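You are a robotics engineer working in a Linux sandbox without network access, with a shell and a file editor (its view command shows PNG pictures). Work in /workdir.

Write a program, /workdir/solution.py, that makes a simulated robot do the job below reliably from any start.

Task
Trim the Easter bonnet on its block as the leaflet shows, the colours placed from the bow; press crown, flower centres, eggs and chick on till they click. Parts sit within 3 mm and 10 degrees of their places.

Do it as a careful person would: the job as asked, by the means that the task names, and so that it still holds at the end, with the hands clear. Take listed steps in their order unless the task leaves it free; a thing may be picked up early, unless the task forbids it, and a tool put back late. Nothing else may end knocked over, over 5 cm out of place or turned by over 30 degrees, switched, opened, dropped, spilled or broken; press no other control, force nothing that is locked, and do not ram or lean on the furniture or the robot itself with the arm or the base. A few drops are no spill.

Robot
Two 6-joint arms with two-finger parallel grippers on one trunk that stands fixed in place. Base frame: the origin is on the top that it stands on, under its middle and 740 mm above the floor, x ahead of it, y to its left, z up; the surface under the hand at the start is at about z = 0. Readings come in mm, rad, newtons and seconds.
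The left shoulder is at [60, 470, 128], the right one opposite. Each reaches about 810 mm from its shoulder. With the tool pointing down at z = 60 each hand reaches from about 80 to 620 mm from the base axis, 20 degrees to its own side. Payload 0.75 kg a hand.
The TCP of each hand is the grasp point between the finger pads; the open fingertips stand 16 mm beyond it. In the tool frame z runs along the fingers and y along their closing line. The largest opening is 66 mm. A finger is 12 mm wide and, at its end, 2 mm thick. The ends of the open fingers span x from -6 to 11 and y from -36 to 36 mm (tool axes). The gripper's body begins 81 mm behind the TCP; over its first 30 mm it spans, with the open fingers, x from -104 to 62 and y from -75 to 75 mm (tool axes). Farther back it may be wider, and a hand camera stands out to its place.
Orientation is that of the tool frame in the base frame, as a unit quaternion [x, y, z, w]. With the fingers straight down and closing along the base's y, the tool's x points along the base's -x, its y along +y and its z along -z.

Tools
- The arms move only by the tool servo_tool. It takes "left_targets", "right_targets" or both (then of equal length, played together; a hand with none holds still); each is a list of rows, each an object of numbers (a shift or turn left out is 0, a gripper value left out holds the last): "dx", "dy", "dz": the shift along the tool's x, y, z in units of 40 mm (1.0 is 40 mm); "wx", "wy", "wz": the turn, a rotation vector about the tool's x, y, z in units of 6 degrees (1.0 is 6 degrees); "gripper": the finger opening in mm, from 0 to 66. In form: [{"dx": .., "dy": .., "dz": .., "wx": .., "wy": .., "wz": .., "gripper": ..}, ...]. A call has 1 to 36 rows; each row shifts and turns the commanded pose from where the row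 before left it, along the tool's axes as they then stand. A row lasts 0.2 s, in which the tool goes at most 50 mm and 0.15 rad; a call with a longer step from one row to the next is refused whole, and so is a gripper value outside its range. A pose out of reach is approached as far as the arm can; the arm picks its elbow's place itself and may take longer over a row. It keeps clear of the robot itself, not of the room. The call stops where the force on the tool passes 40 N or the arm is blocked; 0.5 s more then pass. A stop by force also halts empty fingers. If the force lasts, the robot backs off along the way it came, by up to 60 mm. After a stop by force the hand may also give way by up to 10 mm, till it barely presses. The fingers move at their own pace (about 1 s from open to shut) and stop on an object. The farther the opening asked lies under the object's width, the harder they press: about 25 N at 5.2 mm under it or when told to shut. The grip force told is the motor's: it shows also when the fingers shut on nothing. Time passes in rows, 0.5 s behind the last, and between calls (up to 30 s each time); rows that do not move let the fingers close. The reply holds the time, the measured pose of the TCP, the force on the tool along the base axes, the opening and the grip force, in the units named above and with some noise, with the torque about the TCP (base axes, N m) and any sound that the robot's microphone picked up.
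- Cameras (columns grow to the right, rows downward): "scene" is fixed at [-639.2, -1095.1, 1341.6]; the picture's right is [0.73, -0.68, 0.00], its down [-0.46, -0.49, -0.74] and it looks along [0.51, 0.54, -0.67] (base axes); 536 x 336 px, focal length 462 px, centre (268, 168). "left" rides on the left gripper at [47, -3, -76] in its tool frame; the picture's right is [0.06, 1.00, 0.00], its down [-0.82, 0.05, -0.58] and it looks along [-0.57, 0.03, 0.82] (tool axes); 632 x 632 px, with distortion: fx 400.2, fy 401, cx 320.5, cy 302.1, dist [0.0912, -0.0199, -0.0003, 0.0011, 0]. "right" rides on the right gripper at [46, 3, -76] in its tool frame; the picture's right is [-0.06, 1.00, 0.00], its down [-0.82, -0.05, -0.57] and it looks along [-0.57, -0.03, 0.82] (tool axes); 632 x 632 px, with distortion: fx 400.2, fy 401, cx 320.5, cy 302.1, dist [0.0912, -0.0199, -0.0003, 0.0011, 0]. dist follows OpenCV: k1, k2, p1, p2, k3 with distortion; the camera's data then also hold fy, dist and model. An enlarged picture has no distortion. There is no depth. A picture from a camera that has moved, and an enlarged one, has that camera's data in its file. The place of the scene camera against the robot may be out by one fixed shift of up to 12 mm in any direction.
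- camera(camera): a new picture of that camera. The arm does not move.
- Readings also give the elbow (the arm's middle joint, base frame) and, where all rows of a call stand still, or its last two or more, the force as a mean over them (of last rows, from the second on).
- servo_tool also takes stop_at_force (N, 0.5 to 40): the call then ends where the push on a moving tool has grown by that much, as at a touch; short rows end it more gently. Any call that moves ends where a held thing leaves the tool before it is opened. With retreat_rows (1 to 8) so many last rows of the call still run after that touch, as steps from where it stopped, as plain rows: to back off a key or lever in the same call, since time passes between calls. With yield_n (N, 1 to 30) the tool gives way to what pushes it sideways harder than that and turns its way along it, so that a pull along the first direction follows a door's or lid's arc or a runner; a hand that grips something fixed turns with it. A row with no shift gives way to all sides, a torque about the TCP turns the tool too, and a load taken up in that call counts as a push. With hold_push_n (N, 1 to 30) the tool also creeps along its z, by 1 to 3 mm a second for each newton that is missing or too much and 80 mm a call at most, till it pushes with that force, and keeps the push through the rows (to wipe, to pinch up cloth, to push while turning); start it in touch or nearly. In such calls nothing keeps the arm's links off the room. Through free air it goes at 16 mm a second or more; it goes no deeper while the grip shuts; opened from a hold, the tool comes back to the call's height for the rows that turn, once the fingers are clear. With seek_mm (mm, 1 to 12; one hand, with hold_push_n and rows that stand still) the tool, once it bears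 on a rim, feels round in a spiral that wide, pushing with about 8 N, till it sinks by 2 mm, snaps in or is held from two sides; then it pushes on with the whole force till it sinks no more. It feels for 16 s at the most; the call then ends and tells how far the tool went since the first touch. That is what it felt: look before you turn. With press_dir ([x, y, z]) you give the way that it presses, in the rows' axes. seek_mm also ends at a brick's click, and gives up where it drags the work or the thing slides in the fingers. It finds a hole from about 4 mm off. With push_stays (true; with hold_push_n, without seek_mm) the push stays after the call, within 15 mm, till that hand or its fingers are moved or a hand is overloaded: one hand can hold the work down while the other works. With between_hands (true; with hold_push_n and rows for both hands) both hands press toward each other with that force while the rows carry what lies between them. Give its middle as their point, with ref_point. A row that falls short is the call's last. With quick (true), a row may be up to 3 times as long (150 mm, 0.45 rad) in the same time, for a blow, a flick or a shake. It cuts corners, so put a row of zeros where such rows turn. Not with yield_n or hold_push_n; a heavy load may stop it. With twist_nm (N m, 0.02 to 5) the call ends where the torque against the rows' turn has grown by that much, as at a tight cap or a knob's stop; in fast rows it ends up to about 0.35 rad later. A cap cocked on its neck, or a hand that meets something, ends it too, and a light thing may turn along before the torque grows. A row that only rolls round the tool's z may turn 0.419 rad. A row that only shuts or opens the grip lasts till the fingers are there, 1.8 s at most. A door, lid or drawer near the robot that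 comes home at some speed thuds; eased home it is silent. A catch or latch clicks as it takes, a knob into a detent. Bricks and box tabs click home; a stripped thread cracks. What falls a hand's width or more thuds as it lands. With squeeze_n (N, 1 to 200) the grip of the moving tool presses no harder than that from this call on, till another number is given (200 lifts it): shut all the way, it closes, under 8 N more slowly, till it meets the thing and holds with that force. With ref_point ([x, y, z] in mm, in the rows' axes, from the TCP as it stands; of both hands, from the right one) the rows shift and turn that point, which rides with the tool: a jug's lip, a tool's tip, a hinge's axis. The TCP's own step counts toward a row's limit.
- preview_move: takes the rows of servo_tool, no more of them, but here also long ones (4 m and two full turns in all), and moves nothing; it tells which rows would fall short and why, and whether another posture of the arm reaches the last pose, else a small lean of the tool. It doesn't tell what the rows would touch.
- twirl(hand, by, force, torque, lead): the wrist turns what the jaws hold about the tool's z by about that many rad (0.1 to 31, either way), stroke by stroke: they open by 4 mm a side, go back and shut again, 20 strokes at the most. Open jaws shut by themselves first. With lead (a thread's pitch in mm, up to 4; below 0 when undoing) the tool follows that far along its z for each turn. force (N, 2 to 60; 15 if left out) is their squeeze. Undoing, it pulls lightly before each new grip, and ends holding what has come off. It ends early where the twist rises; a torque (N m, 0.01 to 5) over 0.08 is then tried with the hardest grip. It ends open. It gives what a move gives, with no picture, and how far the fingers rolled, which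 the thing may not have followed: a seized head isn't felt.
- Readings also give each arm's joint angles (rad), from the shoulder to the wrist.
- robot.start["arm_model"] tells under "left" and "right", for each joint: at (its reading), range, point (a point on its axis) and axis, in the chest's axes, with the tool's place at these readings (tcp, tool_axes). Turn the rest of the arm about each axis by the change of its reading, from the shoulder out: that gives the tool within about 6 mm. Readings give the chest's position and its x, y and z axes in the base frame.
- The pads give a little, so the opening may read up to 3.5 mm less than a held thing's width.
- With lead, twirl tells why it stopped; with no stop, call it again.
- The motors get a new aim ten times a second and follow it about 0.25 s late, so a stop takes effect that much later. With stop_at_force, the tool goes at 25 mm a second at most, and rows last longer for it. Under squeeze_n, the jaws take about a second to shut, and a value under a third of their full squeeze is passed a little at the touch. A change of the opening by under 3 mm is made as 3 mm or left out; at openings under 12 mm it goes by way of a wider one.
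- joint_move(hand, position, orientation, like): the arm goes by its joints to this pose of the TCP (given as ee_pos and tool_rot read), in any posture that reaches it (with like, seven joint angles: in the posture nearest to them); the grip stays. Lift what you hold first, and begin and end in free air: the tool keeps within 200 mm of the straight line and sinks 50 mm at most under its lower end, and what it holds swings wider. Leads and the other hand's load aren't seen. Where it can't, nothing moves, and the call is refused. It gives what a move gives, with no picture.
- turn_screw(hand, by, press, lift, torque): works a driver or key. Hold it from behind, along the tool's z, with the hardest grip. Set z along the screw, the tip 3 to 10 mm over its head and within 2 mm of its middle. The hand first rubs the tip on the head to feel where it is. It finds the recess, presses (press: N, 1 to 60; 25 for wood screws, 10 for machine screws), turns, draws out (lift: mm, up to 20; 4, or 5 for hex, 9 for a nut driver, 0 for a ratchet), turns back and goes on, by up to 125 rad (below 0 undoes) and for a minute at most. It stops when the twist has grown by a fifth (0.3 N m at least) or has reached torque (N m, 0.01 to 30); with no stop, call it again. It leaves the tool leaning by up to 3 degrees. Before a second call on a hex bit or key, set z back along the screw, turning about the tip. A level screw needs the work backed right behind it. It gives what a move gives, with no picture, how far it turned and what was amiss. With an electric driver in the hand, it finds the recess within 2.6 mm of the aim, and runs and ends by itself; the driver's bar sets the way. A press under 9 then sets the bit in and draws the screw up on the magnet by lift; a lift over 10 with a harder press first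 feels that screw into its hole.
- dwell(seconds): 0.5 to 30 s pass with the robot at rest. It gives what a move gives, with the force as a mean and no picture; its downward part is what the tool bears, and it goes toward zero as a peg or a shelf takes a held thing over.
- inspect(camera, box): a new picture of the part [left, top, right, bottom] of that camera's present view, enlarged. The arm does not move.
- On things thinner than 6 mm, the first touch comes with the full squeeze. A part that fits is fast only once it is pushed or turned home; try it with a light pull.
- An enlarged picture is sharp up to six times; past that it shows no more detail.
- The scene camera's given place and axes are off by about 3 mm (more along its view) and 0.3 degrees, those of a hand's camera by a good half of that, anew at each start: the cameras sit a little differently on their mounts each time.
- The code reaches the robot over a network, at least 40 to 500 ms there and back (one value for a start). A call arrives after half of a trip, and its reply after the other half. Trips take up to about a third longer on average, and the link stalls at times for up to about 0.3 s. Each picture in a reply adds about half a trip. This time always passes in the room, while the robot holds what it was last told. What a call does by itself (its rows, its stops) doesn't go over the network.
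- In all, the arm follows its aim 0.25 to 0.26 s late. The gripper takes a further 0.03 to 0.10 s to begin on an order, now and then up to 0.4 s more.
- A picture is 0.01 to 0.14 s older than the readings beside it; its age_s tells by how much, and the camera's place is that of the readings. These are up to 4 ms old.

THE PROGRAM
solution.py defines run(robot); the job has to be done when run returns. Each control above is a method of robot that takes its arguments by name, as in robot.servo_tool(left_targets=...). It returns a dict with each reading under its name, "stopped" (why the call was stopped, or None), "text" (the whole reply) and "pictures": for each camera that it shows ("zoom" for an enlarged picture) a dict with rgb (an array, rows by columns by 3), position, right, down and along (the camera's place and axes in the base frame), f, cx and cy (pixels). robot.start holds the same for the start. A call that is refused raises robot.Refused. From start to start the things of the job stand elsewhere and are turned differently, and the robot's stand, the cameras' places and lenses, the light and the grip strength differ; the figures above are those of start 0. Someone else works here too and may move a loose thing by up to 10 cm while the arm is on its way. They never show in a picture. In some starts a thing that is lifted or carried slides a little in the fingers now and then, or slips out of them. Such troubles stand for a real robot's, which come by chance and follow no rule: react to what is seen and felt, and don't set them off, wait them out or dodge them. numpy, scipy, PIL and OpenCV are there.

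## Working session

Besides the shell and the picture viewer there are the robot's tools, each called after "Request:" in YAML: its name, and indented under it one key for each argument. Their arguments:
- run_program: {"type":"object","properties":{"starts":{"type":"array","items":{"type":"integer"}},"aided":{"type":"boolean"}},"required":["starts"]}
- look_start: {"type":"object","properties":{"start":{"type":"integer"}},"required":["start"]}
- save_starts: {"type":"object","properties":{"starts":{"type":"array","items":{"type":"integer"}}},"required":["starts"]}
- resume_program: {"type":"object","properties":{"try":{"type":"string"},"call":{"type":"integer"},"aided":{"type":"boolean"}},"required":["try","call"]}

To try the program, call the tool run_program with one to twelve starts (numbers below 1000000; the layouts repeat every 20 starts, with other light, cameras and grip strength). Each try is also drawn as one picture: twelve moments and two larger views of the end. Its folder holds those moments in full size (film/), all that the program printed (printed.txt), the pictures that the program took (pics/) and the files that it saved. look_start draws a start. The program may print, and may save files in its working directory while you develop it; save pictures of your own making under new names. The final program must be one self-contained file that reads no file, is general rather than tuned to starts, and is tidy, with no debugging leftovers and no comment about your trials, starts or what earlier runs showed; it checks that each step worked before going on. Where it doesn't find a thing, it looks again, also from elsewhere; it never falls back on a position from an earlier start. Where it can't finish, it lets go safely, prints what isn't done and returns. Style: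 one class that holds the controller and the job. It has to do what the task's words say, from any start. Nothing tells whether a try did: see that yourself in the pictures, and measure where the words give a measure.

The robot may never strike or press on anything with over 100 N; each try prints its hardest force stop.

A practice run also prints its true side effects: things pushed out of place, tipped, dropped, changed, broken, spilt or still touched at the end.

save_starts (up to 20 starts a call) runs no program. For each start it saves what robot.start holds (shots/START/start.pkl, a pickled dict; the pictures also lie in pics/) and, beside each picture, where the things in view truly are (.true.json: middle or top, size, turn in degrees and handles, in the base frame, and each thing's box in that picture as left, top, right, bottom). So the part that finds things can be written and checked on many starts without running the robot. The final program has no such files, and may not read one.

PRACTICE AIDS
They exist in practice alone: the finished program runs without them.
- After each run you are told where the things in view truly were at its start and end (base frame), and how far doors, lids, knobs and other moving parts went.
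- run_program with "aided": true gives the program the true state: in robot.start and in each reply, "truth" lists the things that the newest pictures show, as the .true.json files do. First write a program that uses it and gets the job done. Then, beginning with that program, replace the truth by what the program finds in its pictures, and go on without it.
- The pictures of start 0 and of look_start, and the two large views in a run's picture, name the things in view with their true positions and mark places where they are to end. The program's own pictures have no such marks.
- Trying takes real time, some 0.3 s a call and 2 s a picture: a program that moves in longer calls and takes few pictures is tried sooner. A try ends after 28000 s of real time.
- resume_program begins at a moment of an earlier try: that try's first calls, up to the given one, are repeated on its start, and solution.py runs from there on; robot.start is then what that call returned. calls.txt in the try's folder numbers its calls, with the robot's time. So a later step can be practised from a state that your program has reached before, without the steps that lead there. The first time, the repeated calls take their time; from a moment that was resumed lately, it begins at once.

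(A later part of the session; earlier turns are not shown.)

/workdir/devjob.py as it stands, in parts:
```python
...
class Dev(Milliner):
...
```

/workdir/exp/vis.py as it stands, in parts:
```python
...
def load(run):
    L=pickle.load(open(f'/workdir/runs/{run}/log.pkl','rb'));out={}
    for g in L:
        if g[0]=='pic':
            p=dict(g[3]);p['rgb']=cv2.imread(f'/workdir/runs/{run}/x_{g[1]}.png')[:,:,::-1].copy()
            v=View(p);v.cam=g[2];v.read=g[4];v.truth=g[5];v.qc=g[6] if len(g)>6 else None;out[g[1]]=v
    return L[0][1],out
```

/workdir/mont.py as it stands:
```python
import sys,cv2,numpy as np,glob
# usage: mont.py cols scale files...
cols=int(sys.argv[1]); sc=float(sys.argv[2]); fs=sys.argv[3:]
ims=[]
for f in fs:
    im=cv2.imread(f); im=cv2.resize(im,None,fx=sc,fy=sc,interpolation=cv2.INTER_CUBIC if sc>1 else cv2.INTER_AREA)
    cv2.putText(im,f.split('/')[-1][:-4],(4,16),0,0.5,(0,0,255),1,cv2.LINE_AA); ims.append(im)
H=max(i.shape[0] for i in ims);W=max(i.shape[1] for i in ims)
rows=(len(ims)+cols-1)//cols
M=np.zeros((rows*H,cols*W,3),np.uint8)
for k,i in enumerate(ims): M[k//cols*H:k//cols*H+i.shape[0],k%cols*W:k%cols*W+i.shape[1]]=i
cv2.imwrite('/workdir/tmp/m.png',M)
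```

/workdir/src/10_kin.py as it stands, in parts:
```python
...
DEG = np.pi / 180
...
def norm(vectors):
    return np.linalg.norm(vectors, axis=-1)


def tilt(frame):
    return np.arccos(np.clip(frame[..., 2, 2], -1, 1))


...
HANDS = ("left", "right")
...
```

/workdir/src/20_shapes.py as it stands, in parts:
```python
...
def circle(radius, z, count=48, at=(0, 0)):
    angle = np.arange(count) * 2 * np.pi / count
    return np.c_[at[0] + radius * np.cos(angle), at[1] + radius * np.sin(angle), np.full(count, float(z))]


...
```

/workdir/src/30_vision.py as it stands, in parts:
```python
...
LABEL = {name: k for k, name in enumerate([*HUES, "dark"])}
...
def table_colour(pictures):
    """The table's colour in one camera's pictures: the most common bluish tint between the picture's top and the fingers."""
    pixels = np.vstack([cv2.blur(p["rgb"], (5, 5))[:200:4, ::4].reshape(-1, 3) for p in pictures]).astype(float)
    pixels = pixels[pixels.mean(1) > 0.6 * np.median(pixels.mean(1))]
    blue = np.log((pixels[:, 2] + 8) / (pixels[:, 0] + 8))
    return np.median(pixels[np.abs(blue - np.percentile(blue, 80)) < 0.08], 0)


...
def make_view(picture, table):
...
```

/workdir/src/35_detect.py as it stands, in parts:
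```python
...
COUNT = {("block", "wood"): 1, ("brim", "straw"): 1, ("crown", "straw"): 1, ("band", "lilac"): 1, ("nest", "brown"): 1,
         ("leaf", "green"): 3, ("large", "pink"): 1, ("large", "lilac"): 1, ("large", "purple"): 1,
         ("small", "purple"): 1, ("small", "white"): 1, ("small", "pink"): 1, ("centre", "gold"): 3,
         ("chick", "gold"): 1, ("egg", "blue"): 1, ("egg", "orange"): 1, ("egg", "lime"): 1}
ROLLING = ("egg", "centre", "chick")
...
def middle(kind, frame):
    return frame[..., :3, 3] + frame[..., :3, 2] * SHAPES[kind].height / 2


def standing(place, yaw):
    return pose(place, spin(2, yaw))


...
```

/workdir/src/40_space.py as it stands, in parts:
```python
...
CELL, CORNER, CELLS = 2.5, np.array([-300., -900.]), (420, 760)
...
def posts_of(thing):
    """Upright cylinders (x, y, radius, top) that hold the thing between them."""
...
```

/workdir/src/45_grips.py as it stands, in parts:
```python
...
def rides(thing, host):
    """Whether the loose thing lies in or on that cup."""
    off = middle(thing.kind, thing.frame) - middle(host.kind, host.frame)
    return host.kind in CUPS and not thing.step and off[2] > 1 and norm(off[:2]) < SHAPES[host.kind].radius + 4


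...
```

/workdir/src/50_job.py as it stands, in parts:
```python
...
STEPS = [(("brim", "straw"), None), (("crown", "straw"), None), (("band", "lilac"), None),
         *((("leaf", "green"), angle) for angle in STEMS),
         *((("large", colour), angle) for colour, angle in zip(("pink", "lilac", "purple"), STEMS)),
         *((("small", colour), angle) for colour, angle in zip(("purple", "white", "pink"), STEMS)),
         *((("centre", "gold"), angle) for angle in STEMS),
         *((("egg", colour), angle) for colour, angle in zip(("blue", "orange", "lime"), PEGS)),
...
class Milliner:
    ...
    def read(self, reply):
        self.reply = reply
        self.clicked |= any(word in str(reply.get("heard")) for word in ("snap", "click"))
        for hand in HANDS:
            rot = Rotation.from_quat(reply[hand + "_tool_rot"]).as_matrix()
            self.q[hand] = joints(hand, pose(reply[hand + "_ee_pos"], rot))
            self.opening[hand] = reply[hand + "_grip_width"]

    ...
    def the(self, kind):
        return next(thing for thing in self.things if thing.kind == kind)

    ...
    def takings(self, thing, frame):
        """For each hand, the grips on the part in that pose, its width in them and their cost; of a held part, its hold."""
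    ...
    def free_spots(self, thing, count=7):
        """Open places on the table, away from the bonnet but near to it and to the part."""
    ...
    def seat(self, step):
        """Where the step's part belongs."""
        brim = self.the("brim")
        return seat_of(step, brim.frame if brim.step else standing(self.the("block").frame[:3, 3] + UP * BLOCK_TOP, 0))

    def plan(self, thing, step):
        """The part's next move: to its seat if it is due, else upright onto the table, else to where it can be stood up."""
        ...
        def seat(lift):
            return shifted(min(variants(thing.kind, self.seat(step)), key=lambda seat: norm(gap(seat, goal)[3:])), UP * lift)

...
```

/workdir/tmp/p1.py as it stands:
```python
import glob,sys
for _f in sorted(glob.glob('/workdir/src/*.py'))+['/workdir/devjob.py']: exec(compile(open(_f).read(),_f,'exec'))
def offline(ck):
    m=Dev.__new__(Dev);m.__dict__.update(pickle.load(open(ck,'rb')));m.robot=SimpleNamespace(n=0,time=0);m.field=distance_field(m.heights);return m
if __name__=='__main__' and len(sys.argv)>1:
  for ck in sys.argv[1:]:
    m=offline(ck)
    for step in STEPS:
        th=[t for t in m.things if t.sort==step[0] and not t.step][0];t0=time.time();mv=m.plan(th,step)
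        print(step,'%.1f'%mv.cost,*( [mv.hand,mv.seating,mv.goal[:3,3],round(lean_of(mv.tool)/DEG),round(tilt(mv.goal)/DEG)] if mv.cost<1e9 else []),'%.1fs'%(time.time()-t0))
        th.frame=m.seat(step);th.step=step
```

```bash
cd /workdir && cat > tmp/lay.py <<'E'
import sys;sys.argv_=sys.argv;sys.argv=sys.argv[:1]
exec(open('/workdir/tmp/p1.py').read());sys.argv=sys.argv_
def rundir(s): return f'/workdir/runs/{"044" if s<8 else "043"}_start{s}'
def raw(s):
    r=pickle.load(open(rundir(s)+'/raw.pkl','rb'))
    return r
NAMES={'block':'block','brim':'brim','crown':'crown','hatband':'band','nest':'nest','leaf':'leaf','large':'large','small':'small','centre':'centre','chick':'chick','egg':'egg'}
def truth(s):
    out=[]
    r=raw(s)
    for tr in [r['start'].get('truth')]+[x[3] for x in r['raw']]:
        for t in tr or []:
            c=np.array(t.get('centre',t.get('top')))
            if not any(o['name']==t['name'] and norm(o['c']-c)<8 for o in out): out.append(dict(t,c=c))
    return out
def kind_of(name): return next((v for k,v in NAMES.items() if k in name.split()),None)
def mapimg(m,sc=2):
    h=m.heights
    im=cv2.applyColorMap(np.uint8(np.clip(h,0,100)*2.5),cv2.COLORMAP_BONE)
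    im=cv2.resize(im,None,fx=sc,fy=sc,interpolation=cv2.INTER_NEAREST)
    px=lambda p:tuple(int(v) for v in ((np.array(p[:2])-CORNER)/CELL*sc+sc/2)[::-1])
    for t in m.things:
        for x,y,r,top in posts_of(t): cv2.circle(im,px((x,y)),int(r/CELL*sc),(0,255,255) if t.kind in ROLLING else (0,200,0),1)
    cv2.circle(im,px(m.the('block').frame[:2,3]),int(95/CELL*sc),(0,0,255),1)
    return im[int((-80-CORNER[0])/CELL*sc):int((680-CORNER[0])/CELL*sc),int((-600-CORNER[1])/CELL*sc):int((850-CORNER[1])/CELL*sc)][::-1,::-1].copy()
if __name__=='__main__':
  for s in range(20):
    m=offline(rundir(s)+'/ck_54.pkl');T=truth(s)
    off=np.median([t['c']-middle(th.kind,th.frame) for t in T for th in m.things if th.kind==kind_of(t['name']) and norm(t['c']-middle(th.kind,th.frame))<30],0)
    print('start',s,len(m.things),'offset',off)
    for t in T:
        k=kind_of(t['name'])
        if not k: print('   other',t['name'],t['c'],t.get('size')) if s<0 else 0;continue
        d=[(norm(t['c']-off*[1,1,0]-middle(k,th.frame)),th) for th in m.things if th.kind==k]
        e,th=min(d,key=lambda x:x[0],default=(99,None))
        if e>4 or (t['c'][2]>13.5 and k in ROLLING) or (k=='centre' and t['c'][2]>9): print('   ',t['name'],t['c'],t.get('tilt'),'err %.1f'%e,th and middle(k,th.frame)+off*[1,1,0],th and round(tilt(th.frame)/DEG))
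    cv2.imwrite(f'tmp/map{s}.png',mapimg(m))
E
python tmp/lay.py
```

```text
start 0 21 offset [-11.15  -2.4    0.38]
    orange felt egg [426. -47.  22.] 98 err 1.2 [427.09 -46.92  21.62] 100
start 1 21 offset [-1.52 -0.28  0.25]
start 2 21 offset [ 4.01 -4.25  0.31]
start 3 21 offset [-3.48 -1.27  0.35]
start 4 21 offset [-1.99 -0.06  0.29]
start 5 21 offset [-4.62  0.23  0.2 ]
start 6 21 offset [ 2.83 -3.03  0.12]
    yarn nest [463. 429.   7.] 0 err 4.1 [459.62 430.85   5.74] 1
    felt chick [358. 551.  12.] 96 err 4.5 [353.67 551.96  12.91] 91
    flower centre [482.  -3.  18.] 87 err 1.1 [481.8   -2.04  17.42] 87
start 7 21 offset [-0.02  0.55  0.34]
    felt chick [245. 610.  12.] 96 err 4.0 [245.17 613.26   9.62] 91
    flower centre [481. 394.  11.] 122 err 2.1 [482.77 393.91  12.09] 90
start 8 21 offset [-5.25  1.15  0.45]
start 9 21 offset [0.26 1.77 0.43]
start 10 21 offset [-4.32 -3.36  0.3 ]
    yarn nest [347. 622.   7.] 0 err 4.3 [342.67 621.88   7.06] 1
    flower centre [499. 198.  23.] 0 err 1.7 [498.47 198.56  21.44] 0
    felt chick [441. 643.  12.] 96 err 4.2 [436.9  643.84  12.51] 97
    orange felt egg [251.  87.  15.] 98 err 1.8 [251.22  85.69  13.85] 95
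start 11 21 offset [1.67 2.16 0.31]
    small purple flower [ 543. -270.    9.] 0 err 8.9 [ 545.96 -268.77    0.74] 0
start 12 21 offset [ 4.65 -1.36  0.07]
start 13 21 offset [2.78 0.71 0.23]
start 14 20 offset [-6.88  0.67  0.25]
start 15 20 offset [-1.17 -2.39  0.38]
start 16 21 offset [1.54 0.4  0.38]
start 17 21 offset [1.46 3.16 0.21]
    yarn nest [385. 753.   7.] 0 err 6.7 [389.66 748.28   8.05] 1
    felt chick [482. 677.  12.] 96 err 4.0 [485.76 676.77  13.39] 89
    blue felt egg [167.  14.  15.] 98 err 2.2 [165.99  14.73  13.2 ] 97
start 18 21 offset [-0.56  5.3   0.44]
    lilac hatband [484. 522.   7.] 0 err 4.9 [488.67 520.59   6.53] 1
    yarn nest [439. 609.   7.] 0 err 5.4 [444.2  607.77   7.71] 1
    felt chick [391. 680.  12.] 96 err 6.1 [396.9  680.71  13.19] 88
    flower centre [484. 398.   8.] 87 err 4.3 [487.65 395.86   7.52] 84
start 19 21 offset [-3.24  8.17  0.21]
    bonnet brim [218. 228.  13.] 0 err 5.2 [222.81 229.99  12.98] 1
    lilac hatband [483. 159.   7.] 0 err 5.2 [488.07 157.86   6.73] 0
    yarn nest [394. 301.   7.] 0 err 6.1 [400.06 301.01   6.11] 1
    large purple flower [ 475. -427.    9.] 0 err 4.4 [ 470.87 -428.51    8.36] 0
    bonnet crown [399. 135.  26.] 0 err 4.2 [403.2  134.68  25.88] 0
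    felt chick [417. 209.  12.] 97 err 5.9 [422.87 208.43  12.08] 95
```

```bash
cd /workdir && python mont.py 3 0.56 tmp/map{0,1,2,3,4,5,6,7,8,9,10,11}.png
```

```text
(no output)
```

View /workdir/tmp/m.png

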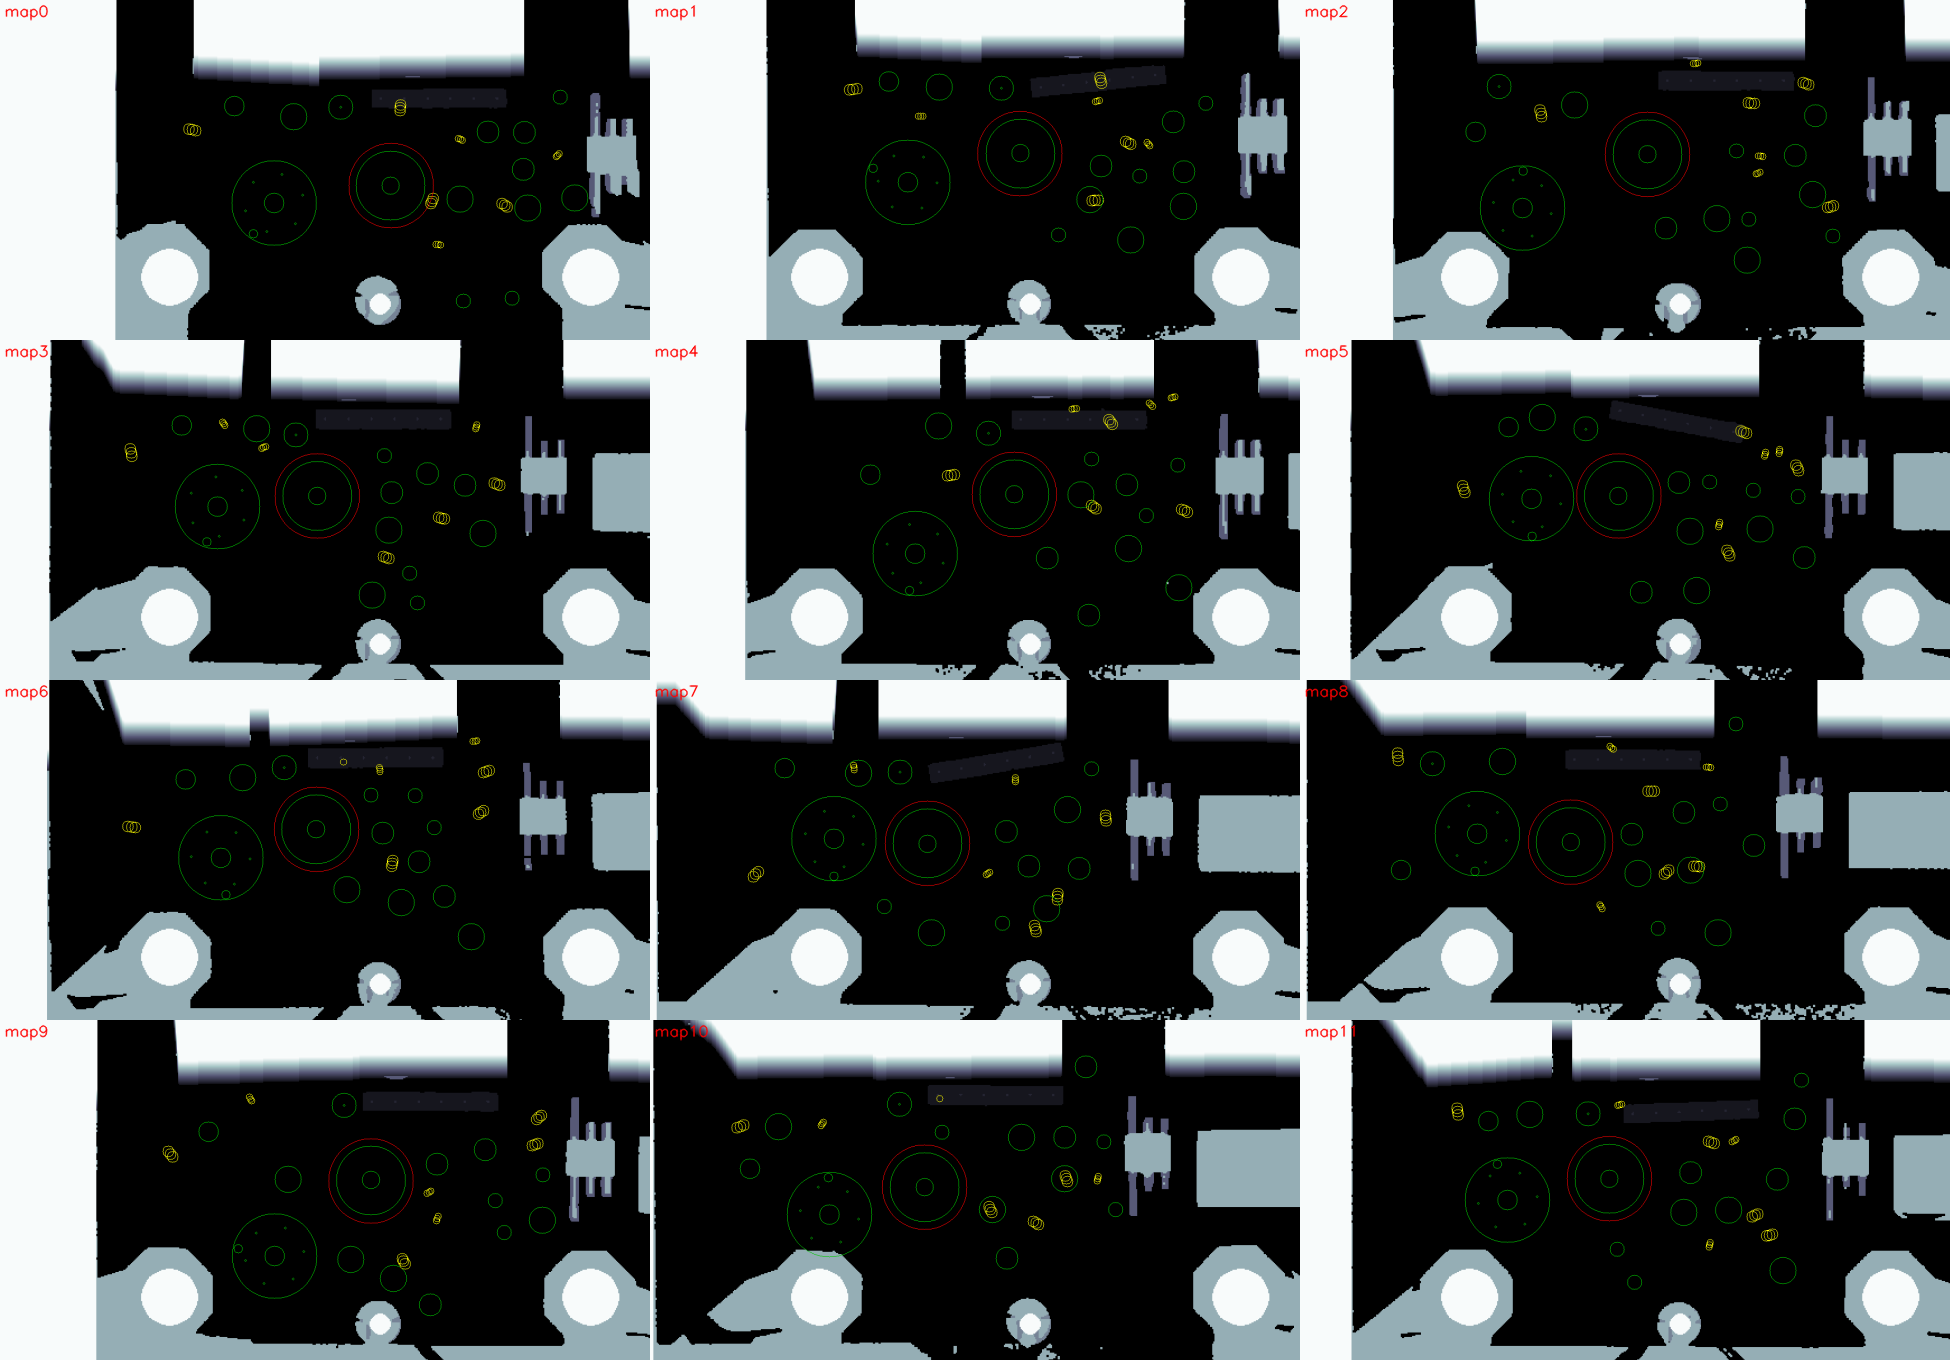

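```bash
cd /workdir && python mont.py 3 0.56 tmp/map{12,13,14,15,16,17,18,19}.png; cat > tmp/p2.py <<'E'
__name__='x';exec(open('/workdir/tmp/lay.py').read())
Dev.note=lambda s,*w:None
for s in map(int,sys.argv[1:]):
    m=offline(rundir(s)+'/ck_54.pkl');out=[];n=0;t0=time.time()
    for sort,c in COUNT.items():
        if sum(t.sort==sort for t in m.things)<c: out.append(f'MISSING {sort}')
    for step in STEPS:
        for k in range(6):
            loose=[t for t in m.things if t.sort==step[0] and not t.step]
            if not loose: break
            th=min(loose,key=lambda t:m.plan(t,step).cost) if len(loose)>1 else loose[0]
            own=th
            th=next((o for o in m.things if rides(o,th)),th)
            mv=m.plan(th,step)
            if mv.cost==np.inf or k==5:
                tk={h:v[2].min() for h,v in m.takings(th,th.frame).items()}
                out.append(f'INF {step[0]} via {th.sort} {middle(th.kind,th.frame).round()} tilt {tilt(th.frame)/DEG:.0f} {tk}')
                if th is not own: th.frame=standing(m.free_spots(th)[0],0);continue
                th.frame=m.seat(step);th.step=step;break
            n+=1;m.hand=mv.hand
            if mv.cost>24: out.append(f'high {th.sort} {mv.cost:.0f} {middle(th.kind,th.frame).round()}')
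            th.frame=mv.goal
            if mv.seating: th.step=step;break
    print(s,'moves',n,'%.0fs'%(time.time()-t0),*out,sep='\n    ' if out else ' ',flush=True)
E
(python tmp/p2.py 0 1 2 3 4 5 6 7 8 9 > tmp/a.txt &  python tmp/p2.py 10 11 12 13 14 15 16 17 18 19 > tmp/b.txt; wait); cat tmp/a.txt tmp/b.txt | sed 's/np.float64//g'
```

```text
0
    moves
    26
    70s
    INF ('leaf', 'green') via ('leaf', 'green') [ 236. -435.    7.] tilt 0 {'left': (inf), 'right': (inf)}
    INF ('egg', 'blue') via ('egg', 'blue') [ 230. -116.   10.] tilt 100 {'left': (inf), 'right': (21.130230221378252)}
1
    moves
    30
    53s
    high ('centre', 'gold') 28 [ 453. -150.    7.]
    high ('egg', 'orange') 26 [ 500. -157.   20.]
2
    moves
    30
    33s
    high ('centre', 'gold') 37 [537. -34.   7.]
3 moves 32 42s
4
    moves
    27
    67s
    high ('centre', 'gold') 29 [ 534. -269.    7.]
    INF ('centre', 'gold') via ('centre', 'gold') [525. -98.   8.] tilt 97 {'left': (inf), 'right': (inf)}
    INF ('egg', 'orange') via ('egg', 'orange') [ 306. -142.   11.] tilt 111 {'left': (7.098705599380792), 'right': (0.5609338513547254)}
5 moves 30 34s
6 moves 28 22s
7 moves 30 50s
8
    moves
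    29
    51s
    INF ('centre', 'gold') via ('centre', 'gold') [527. 153.   7.] tilt 94 {'left': (inf), 'right': (inf)}
9
    moves
    30
    45s
    high ('egg', 'orange') 25 [ 461. -355.   11.]
10 moves 31 52s
11
    moves
    33
    54s
    high ('centre', 'gold') 30 [490. 135.   7.]
12
    moves
    32
    52s
    high ('centre', 'gold') 32 [482.  57.   7.]
    high ('egg', 'lime') 24 [401.  -4.  12.]
13 moves 32 65s
14
    moves
    26
    22s
    MISSING ('egg', 'orange')
    high ('egg', 'blue') 31 [ 389. -271.   13.]
15
    moves
    31
    19s
    MISSING ('centre', 'gold')
    high ('egg', 'blue') 25 [ 279. -350.   10.]
    high ('egg', 'lime') 34 [ 535. -240.   11.]
16 moves 30 65s
17
    moves
    31
    72s
    high ('centre', 'gold') 30 [202. 430.   6.]
18
    moves
    29
    46s
    INF ('centre', 'gold') via ('centre', 'gold') [474. -46.  17.] tilt 85 {'left': (inf), 'right': (inf)}
    high ('egg', 'orange') 28 [531.  33.  11.]
19 moves 30 49s
```

View /workdir/tmp/m.png

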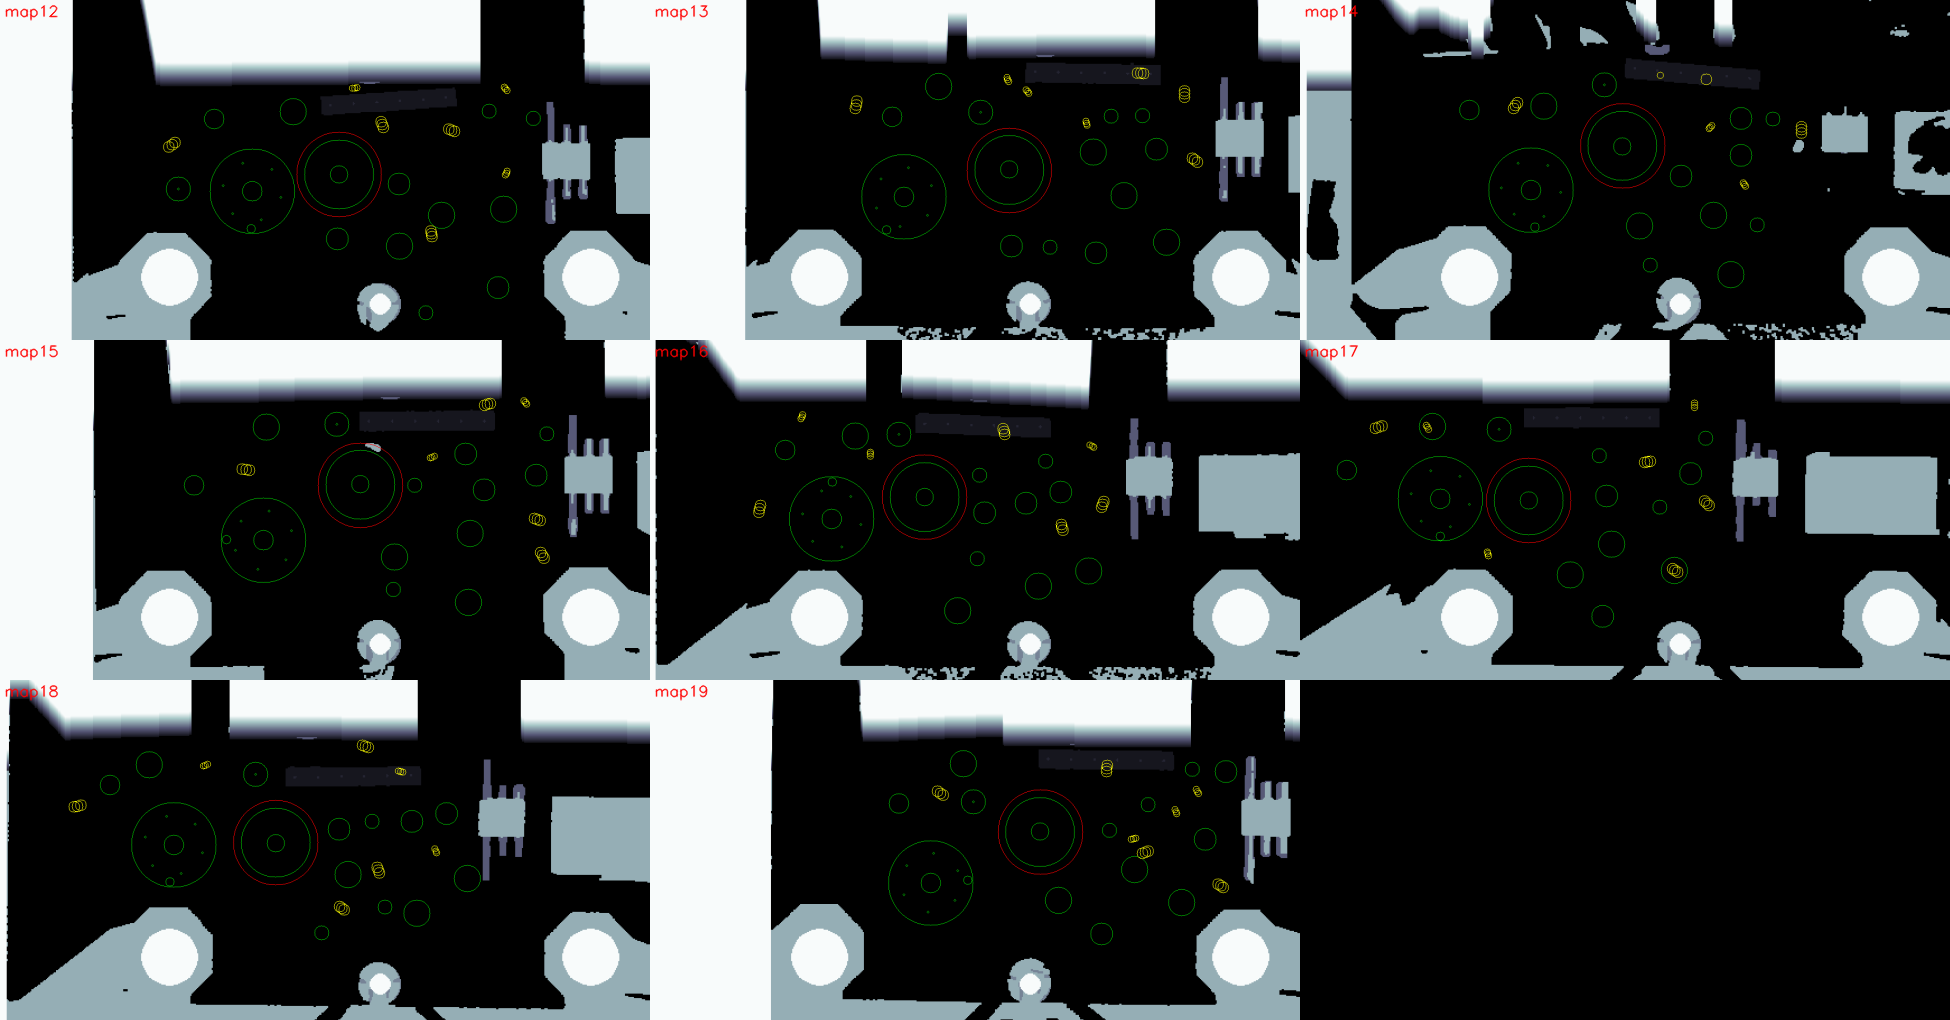

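```bash
cd /workdir && cat >> tmp/lay.py <<'E'
PAL={"table":(133,122,106),"white":(255,255,255),"blue":(255,120,0),"purple":(150,30,90),"lilac":(230,150,200),"pink":(170,130,255),"red":(30,0,220),"orange":(0,130,255),"brown":(40,60,110),"wood":(100,160,210),"straw":(120,220,230),"gold":(0,200,255),"green":(40,110,20),"lime":(40,220,100),"dark":(0,0,0)}
def lab(v): return np.array([PAL[k] for k in LABEL],np.uint8)[v.label]
def pics(s):
    return [(h,dict(p,rgb=cv2.imdecode(png,1))) for h,p,png,_ in raw(s)['raw']]
E
cat > tmp/a.py <<'E'
__name__='x';exec(open('/workdir/tmp/lay.py').read())
for s in range(20):
    P=pics(s);print(s,[table_colour([p for h,p in P if h==hand]) for hand in HANDS],[ (lambda t:np.log(t[[0,2]]/t[1]))(table_colour([p for h,p in P if h==hand])) for hand in HANDS])
P=pics(14);ims=[]
for k in (1,5,11,13,17,23):
    h,p=P[k];v=make_view(p,table_colour([q for hh,q in P if hh==h]));cv2.imwrite(f'tmp/x{k}a.png',p['rgb'][:,:,::-1]);cv2.imwrite(f'tmp/x{k}b.png',lab(v))
E
python tmp/a.py; python mont.py 6 0.45 tmp/x{1,5,11,13,17,23}a.png tmp/x{1,5,11,13,17,23}b.png
```

```text
0 [array([ 94., 108., 115.]), array([105., 122., 134.])] [array([-0.14,  0.06]), array([-0.15,  0.09])]
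1 [array([107., 122., 136.]), array([ 98., 108., 118.])] [array([-0.13,  0.11]), array([-0.1 ,  0.09])]
2 [array([117., 142., 157.]), array([120., 145., 160.])] [array([-0.19,  0.1 ]), array([-0.19,  0.1 ])]
3 [array([ 96., 112., 120.]), array([105., 126., 135.])] [array([-0.15,  0.07]), array([-0.18,  0.07])]
4 [array([104., 122., 137.]), array([112., 125., 138.])] [array([-0.16,  0.12]), array([-0.11,  0.1 ])]
5 [array([ 97., 113., 120.]), array([106., 121., 133.])] [array([-0.15,  0.06]), array([-0.13,  0.09])]
6 [array([ 98., 111., 117.]), array([136., 154., 161.])] [array([-0.12,  0.05]), array([-0.12,  0.04])]
7 [array([ 96., 114., 129.]), array([117., 133., 146.])] [array([-0.17,  0.12]), array([-0.13,  0.09])]
8 [array([ 88., 103., 117.]), array([ 98., 116., 129.])] [array([-0.16,  0.13]), array([-0.17,  0.11])]
9 [array([101., 112., 118.]), array([105., 120., 129.])] [array([-0.1 ,  0.05]), array([-0.13,  0.07])]
10 [array([115., 136., 153.]), array([118., 140., 161.])] [array([-0.17,  0.12]), array([-0.17,  0.14])]
11 [array([102., 118., 133.]), array([118., 138., 158.])] [array([-0.15,  0.12]), array([-0.16,  0.14])]
12 [array([ 81.,  93., 103.]), array([ 96., 110., 123.])] [array([-0.14,  0.1 ]), array([-0.14,  0.11])]
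13 [array([104., 124., 138.]), array([119., 135., 145.])] [array([-0.18,  0.11]), array([-0.13,  0.07])]
14 [array([116., 133., 148.]), array([237., 241., 247.])] [array([-0.14,  0.11]), array([-0.02,  0.02])]
15 [array([ 99., 118., 126.]), array([101., 119., 129.])] [array([-0.18,  0.07]), array([-0.16,  0.08])]
16 [array([127., 140., 148.]), array([108., 127., 141.])] [array([-0.1 ,  0.06]), array([-0.16,  0.1 ])]
17 [array([108., 126., 140.]), array([113., 128., 137.])] [array([-0.15,  0.11]), array([-0.12,  0.07])]
18 [array([126., 143., 160.]), array([142., 159., 176.])] [array([-0.13,  0.11]), array([-0.11,  0.1 ])]
19 [array([ 97., 111., 120.]), array([ 88., 102., 113.])] [array([-0.13,  0.08]), array([-0.15,  0.1 ])]
```

View /workdir/tmp/m.png

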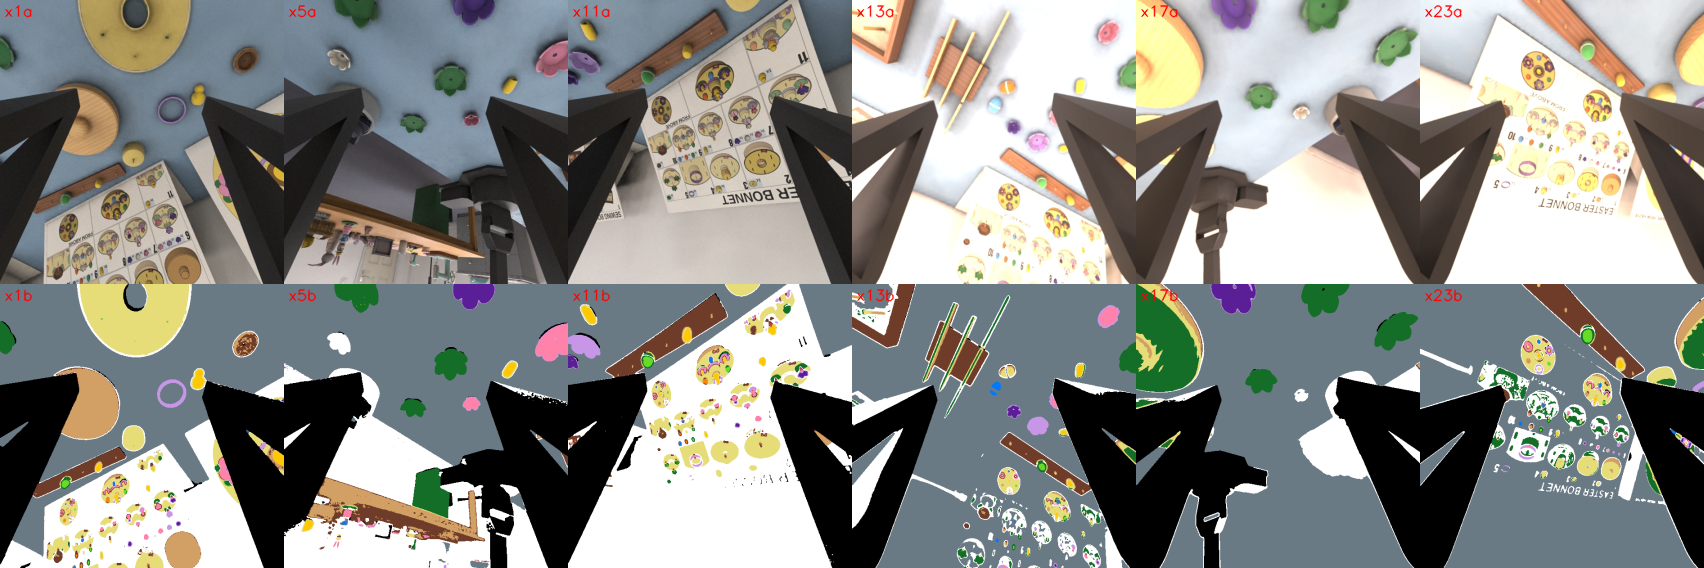

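Request:
save_starts:
  starts: [34,54,74,94]

```text
shots/34: start.pkl, pics/000_scene.true.json, pics/000_right.true.json, pics/000_left.true.json
shots/54: start.pkl, pics/000_scene.true.json, pics/000_right.true.json, pics/000_left.true.json
shots/74: start.pkl, pics/000_scene.true.json, pics/000_right.true.json, pics/000_left.true.json
shots/94: start.pkl, pics/000_scene.true.json, pics/000_right.true.json, pics/000_left.true.json
```

```bash
cd /workdir && for s in 14 34 54 74 94; do for c in left right; do cp shots/$s/pics/000_$c.png tmp/s${s}_$c.png; done; done; cp runs/043_start14/pics/000_right.png tmp/run14_right.png;  cp runs/043_start14/pics/000_left.png tmp/run14_left.png; python mont.py 6 0.4 tmp/s{14,34,54,74,94}_left.png tmp/run14_left.png tmp/s{14,34,54,74,94}_right.png tmp/run14_right.png; cat > tmp/a.py <<'E'
__name__='x';exec(open('/workdir/tmp/lay.py').read())
for s in range(20):
    P=pics(s);st=raw(s)['start']
    print(s,[ (round(st['pictures'][h]['rgb'].mean()),round(np.median(st['pictures'][h]['rgb'])),round(table_colour([p for hh,p in P if hh==h])[1]),st[h+'_ee_pos']) for h in HANDS])
P=pics(14)
for h in HANDS: print([round(table_colour([p])[1]) for hh,p in P if hh==h])
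P=pics(6)
for h in HANDS: print([round(table_colour([p])[1]) for hh,p in P if hh==h])
E
python tmp/a.py
```

```text
0 [(98, 105, 108, [394.7, 469.0, 202.3]), (111, 118, 122, [276.8, -314.4, 352.3])]
1 [(109, 123, 122, [394.6, 470.4, 201.8]), (92, 104, 108, [282.4, -309.2, 355.4])]
2 [(124, 125, 142, [287.2, 4.2, 222.0]), (124, 126, 145, [278.8, -312.6, 345.5])]
3 [(90, 95, 112, [325.1, 138.5, 251.6]), (103, 114, 126, [316.6, -156.1, 258.4])]
4 [(112, 117, 122, [349.7, 46.4, 221.9]), (113, 127, 125, [295.8, -295.4, 284.6])]
5 [(93, 95, 113, [320.9, 148.9, 268.4]), (90, 99, 121, [325.8, -132.9, 223.4])]
6 [(98, 104, 111, [341.2, 90.2, 223.2]), (122, 138, 154, [295.3, -194.3, 264.6])]
7 [(94, 97, 114, [339.2, 245.1, 268.8]), (120, 131, 133, [347.0, -51.7, 222.0])]
8 [(90, 90, 103, [358.9, 214.7, 224.1]), (104, 112, 116, [342.0, -81.3, 222.7])]
9 [(103, 110, 112, [395.8, 468.6, 263.8]), (98, 108, 120, [334.9, -397.2, 270.6])]
10 [(125, 128, 136, [303.7, 182.0, 247.2]), (118, 123, 140, [347.3, -50.4, 222.0])]
11 [(93, 98, 118, [322.8, 145.0, 268.8]), (106, 117, 138, [306.5, -175.7, 287.0])]
12 [(82, 85, 93, [344.2, 74.7, 222.1]), (104, 117, 110, [323.1, -264.7, 225.6])]
13 [(113, 122, 124, [395.1, 471.4, 218.3]), (116, 125, 135, [405.0, -388.8, 225.1])]
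14 [(114, 117, 133, [340.8, 88.9, 222.7]), (187, 219, 241, [371.2, -269.0, 224.9])]
15 [(111, 122, 118, [394.8, 469.2, 202.4]), (95, 103, 119, [297.4, -295.0, 332.2])]
16 [(139, 141, 140, [276.1, 222.1, 307.7]), (103, 108, 127, [348.7, -47.9, 222.2])]
17 [(116, 124, 126, [328.8, 405.4, 317.6]), (108, 124, 128, [287.7, -0.2, 221.9])]
18 [(129, 133, 143, [375.2, 293.0, 249.3]), (132, 150, 159, [346.5, -58.4, 222.7])]
19 [(101, 114, 111, [394.6, 471.4, 202.4]), (82, 90, 102, [301.6, -411.9, 356.4])]
[129, 133, 141, 139, 136, 137, 144, 130, 120, 131, 135, 131]
[246, 255, 231, 254, 235, 225, 250, 251, 242, 240, 249, 229]
[90, 112, 109, 121, 118, 112, 106, 107, 117, 110, 108, 130]
[157, 165, 153, 170, 152, 147, 156, 168, 162, 153, 141, 146]
```

View /workdir/tmp/m.png

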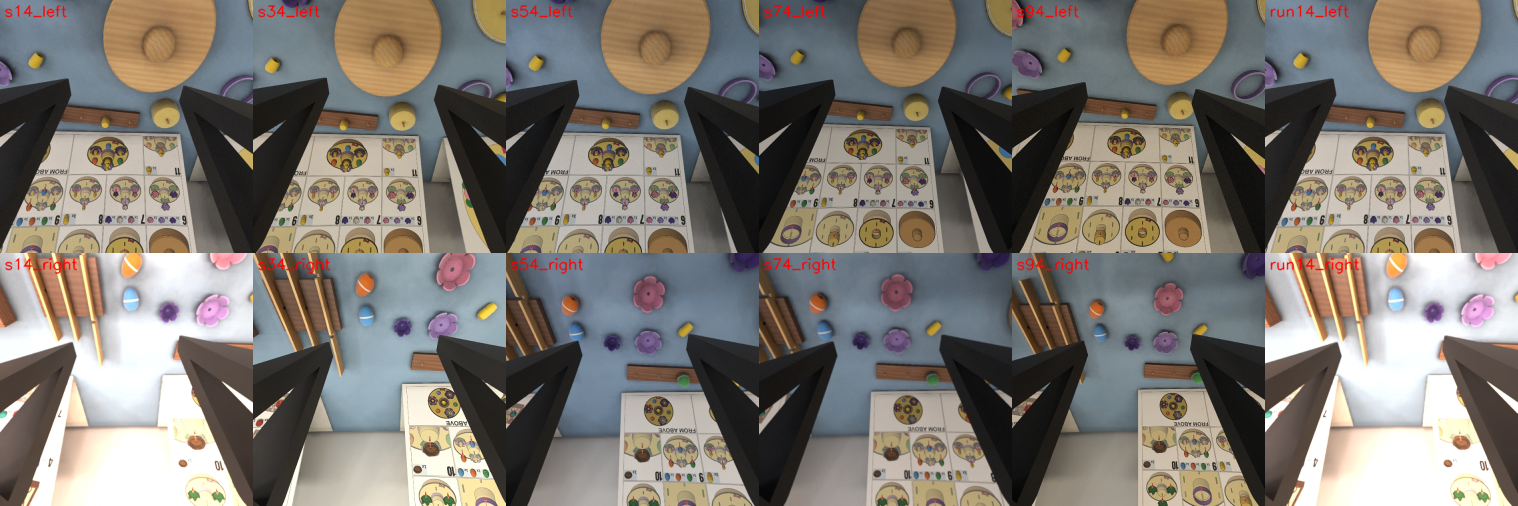

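Request:
save_starts:
  starts: [1000,1001,1002,1003,1004,1005,1006,1007,1008,1009,1010,1011,1012,1013,1014,1015,1016,1017,1018,1019]

```text
shots/1000: start.pkl, pics/000_scene.true.json, pics/000_right.true.json, pics/000_left.true.json
shots/1001: start.pkl, pics/000_scene.true.json, pics/000_right.true.json, pics/000_left.true.json
shots/1002: start.pkl, pics/000_scene.true.json, pics/000_right.true.json, pics/000_left.true.json
shots/1003: start.pkl, pics/000_scene.true.json, pics/000_right.true.json, pics/000_left.true.json
shots/1004: start.pkl, pics/000_scene.true.json, pics/000_right.true.json, pics/000_left.true.json
shots/1005: start.pkl, pics/000_scene.true.json, pics/000_right.true.json, pics/000_left.true.json
shots/1006: start.pkl, pics/000_scene.true.json, pics/000_right.true.json, pics/000_left.true.json
shots/1007: start.pkl, pics/000_scene.true.json, pics/000_right.true.json, pics/000_left.true.json
shots/1008: start.pkl, pics/000_scene.true.json, pics/000_right.true.json, pics/000_left.true.json
shots/1009: start.pkl, pics/000_scene.true.json, pics/000_right.true.json, pics/000_left.true.json
shots/1010: start.pkl, pics/000_scene.true.json, pics/000_right.true.json, pics/000_left.true.json
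shots/1011: start.pkl, pics/000_scene.true.json, pics/000_right.true.json, pics/000_left.true.json
shots/1012: start.pkl, pics/000_scene.true.json, pics/000_right.true.json, pics/000_left.true.json
shots/1013: start.pkl, pics/000_scene.true.json, pics/000_right.true.json, pics/000_left.true.json
shots/1014: start.pkl, pics/000_scene.true.json, pics/000_right.true.json, pics/000_left.true.json
shots/1015: start.pkl, pics/000_scene.true.json, pics/000_right.true.json, pics/000_left.true.json
shots/1016: start.pkl, pics/000_scene.true.json, pics/000_right.true.json, pics/000_left.true.json
shots/1017: start.pkl, pics/000_scene.true.json, pics/000_right.true.json, pics/000_left.true.json
shots/1018: start.pkl, pics/000_scene.true.json, pics/000_right.true.json, pics/000_left.true.json
shots/1019: start.pkl, pics/000_scene.true.json, pics/000_right.true.json, pics/000_left.true.json
```

Request:
save_starts:
  starts: [1020,1021,1022,1023,1024,1025,1026,1027,1028,1029,1030,1031,1032,1033,1034,1035,1036,1037,1038,1039]

```text
shots/1020: start.pkl, pics/000_scene.true.json, pics/000_right.true.json, pics/000_left.true.json
shots/1021: start.pkl, pics/000_scene.true.json, pics/000_right.true.json, pics/000_left.true.json
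shots/1022: start.pkl, pics/000_scene.true.json, pics/000_right.true.json, pics/000_left.true.json
shots/1023: start.pkl, pics/000_scene.true.json, pics/000_right.true.json, pics/000_left.true.json
shots/1024: start.pkl, pics/000_scene.true.json, pics/000_right.true.json, pics/000_left.true.json
shots/1025: start.pkl, pics/000_scene.true.json, pics/000_right.true.json, pics/000_left.true.json
shots/1026: start.pkl, pics/000_scene.true.json, pics/000_right.true.json, pics/000_left.true.json
shots/1027: start.pkl, pics/000_scene.true.json, pics/000_right.true.json, pics/000_left.true.json
shots/1028: start.pkl, pics/000_scene.true.json, pics/000_right.true.json, pics/000_left.true.json
shots/1029: start.pkl, pics/000_scene.true.json, pics/000_right.true.json, pics/000_left.true.json
shots/1030: start.pkl, pics/000_scene.true.json, pics/000_right.true.json, pics/000_left.true.json
shots/1031: start.pkl, pics/000_scene.true.json, pics/000_right.true.json, pics/000_left.true.json
shots/1032: start.pkl, pics/000_scene.true.json, pics/000_right.true.json, pics/000_left.true.json
shots/1033: start.pkl, pics/000_scene.true.json, pics/000_right.true.json, pics/000_left.true.json
shots/1034: start.pkl, pics/000_scene.true.json, pics/000_right.true.json, pics/000_left.true.json
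shots/1035: start.pkl, pics/000_scene.true.json, pics/000_right.true.json, pics/000_left.true.json
shots/1036: start.pkl, pics/000_scene.true.json, pics/000_right.true.json, pics/000_left.true.json
shots/1037: start.pkl, pics/000_scene.true.json, pics/000_right.true.json, pics/000_left.true.json
shots/1038: start.pkl, pics/000_scene.true.json, pics/000_right.true.json, pics/000_left.true.json
shots/1039: start.pkl, pics/000_scene.true.json, pics/000_right.true.json, pics/000_left.true.json
```

Request:
save_starts:
  starts: [1040,1041,1042,1043,1044,1045,1046,1047,1048,1049,1050,1051,1052,1053,1054,1055,1056,1057,1058,1059]

```text
shots/1040: start.pkl, pics/000_scene.true.json, pics/000_right.true.json, pics/000_left.true.json
shots/1041: start.pkl, pics/000_scene.true.json, pics/000_right.true.json, pics/000_left.true.json
shots/1042: start.pkl, pics/000_scene.true.json, pics/000_right.true.json, pics/000_left.true.json
shots/1043: start.pkl, pics/000_scene.true.json, pics/000_right.true.json, pics/000_left.true.json
shots/1044: start.pkl, pics/000_scene.true.json, pics/000_right.true.json, pics/000_left.true.json
shots/1045: start.pkl, pics/000_scene.true.json, pics/000_right.true.json, pics/000_left.true.json
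shots/1046: start.pkl, pics/000_scene.true.json, pics/000_right.true.json, pics/000_left.true.json
shots/1047: start.pkl, pics/000_scene.true.json, pics/000_right.true.json, pics/000_left.true.json
shots/1048: start.pkl, pics/000_scene.true.json, pics/000_right.true.json, pics/000_left.true.json
shots/1049: start.pkl, pics/000_scene.true.json, pics/000_right.true.json, pics/000_left.true.json
shots/1050: start.pkl, pics/000_scene.true.json, pics/000_right.true.json, pics/000_left.true.json
shots/1051: start.pkl, pics/000_scene.true.json, pics/000_right.true.json, pics/000_left.true.json
shots/1052: start.pkl, pics/000_scene.true.json, pics/000_right.true.json, pics/000_left.true.json
shots/1053: start.pkl, pics/000_scene.true.json, pics/000_right.true.json, pics/000_left.true.json
shots/1054: start.pkl, pics/000_scene.true.json, pics/000_right.true.json, pics/000_left.true.json
shots/1055: start.pkl, pics/000_scene.true.json, pics/000_right.true.json, pics/000_left.true.json
shots/1056: start.pkl, pics/000_scene.true.json, pics/000_right.true.json, pics/000_left.true.json
shots/1057: start.pkl, pics/000_scene.true.json, pics/000_right.true.json, pics/000_left.true.json
shots/1058: start.pkl, pics/000_scene.true.json, pics/000_right.true.json, pics/000_left.true.json
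shots/1059: start.pkl, pics/000_scene.true.json, pics/000_right.true.json, pics/000_left.true.json
```

```bash
cd /workdir && cat > tmp/a.py <<'E'
__name__='x';exec(open('/workdir/tmp/lay.py').read())
L=[]
for d in glob.glob('shots/*'):
    st=pickle.load(open(d+'/start.pkl','rb'))
    for h in HANDS: L.append((round(table_colour([st['pictures'][h]])[1]),round(100*(st['pictures'][h]['rgb'].max(2)>=254).mean()),d[6:],h[0]))
L.sort();print(len(L),L[:8],L[-16:])
E
python tmp/a.py
```

```text
168 [(79, 0, '1004', 'l'), (87, 0, '1016', 'l'), (87, 0, '1034', 'l'), (87, 0, '1048', 'l'), (90, 0, '1020', 'r'), (90, 0, '12', 'l'), (91, 0, '1018', 'l'), (92, 0, '1030', 'l')] [(141, 0, '7', 'r'), (142, 0, '1021', 'r'), (143, 0, '1058', 'r'), (144, 0, '1', 'l'), (146, 0, '6', 'r'), (146, 5, '1049', 'r'), (146, 12, '16', 'l'), (148, 0, '1010', 'r'), (149, 1, '1024', 'l'), (149, 10, '1003', 'r'), (150, 4, '1022', 'r'), (155, 1, '18', 'r'), (158, 13, '1024', 'r'), (159, 0, '1035', 'r'), (159, 6, '34', 'r'), (219, 39, '14', 'r')]
```

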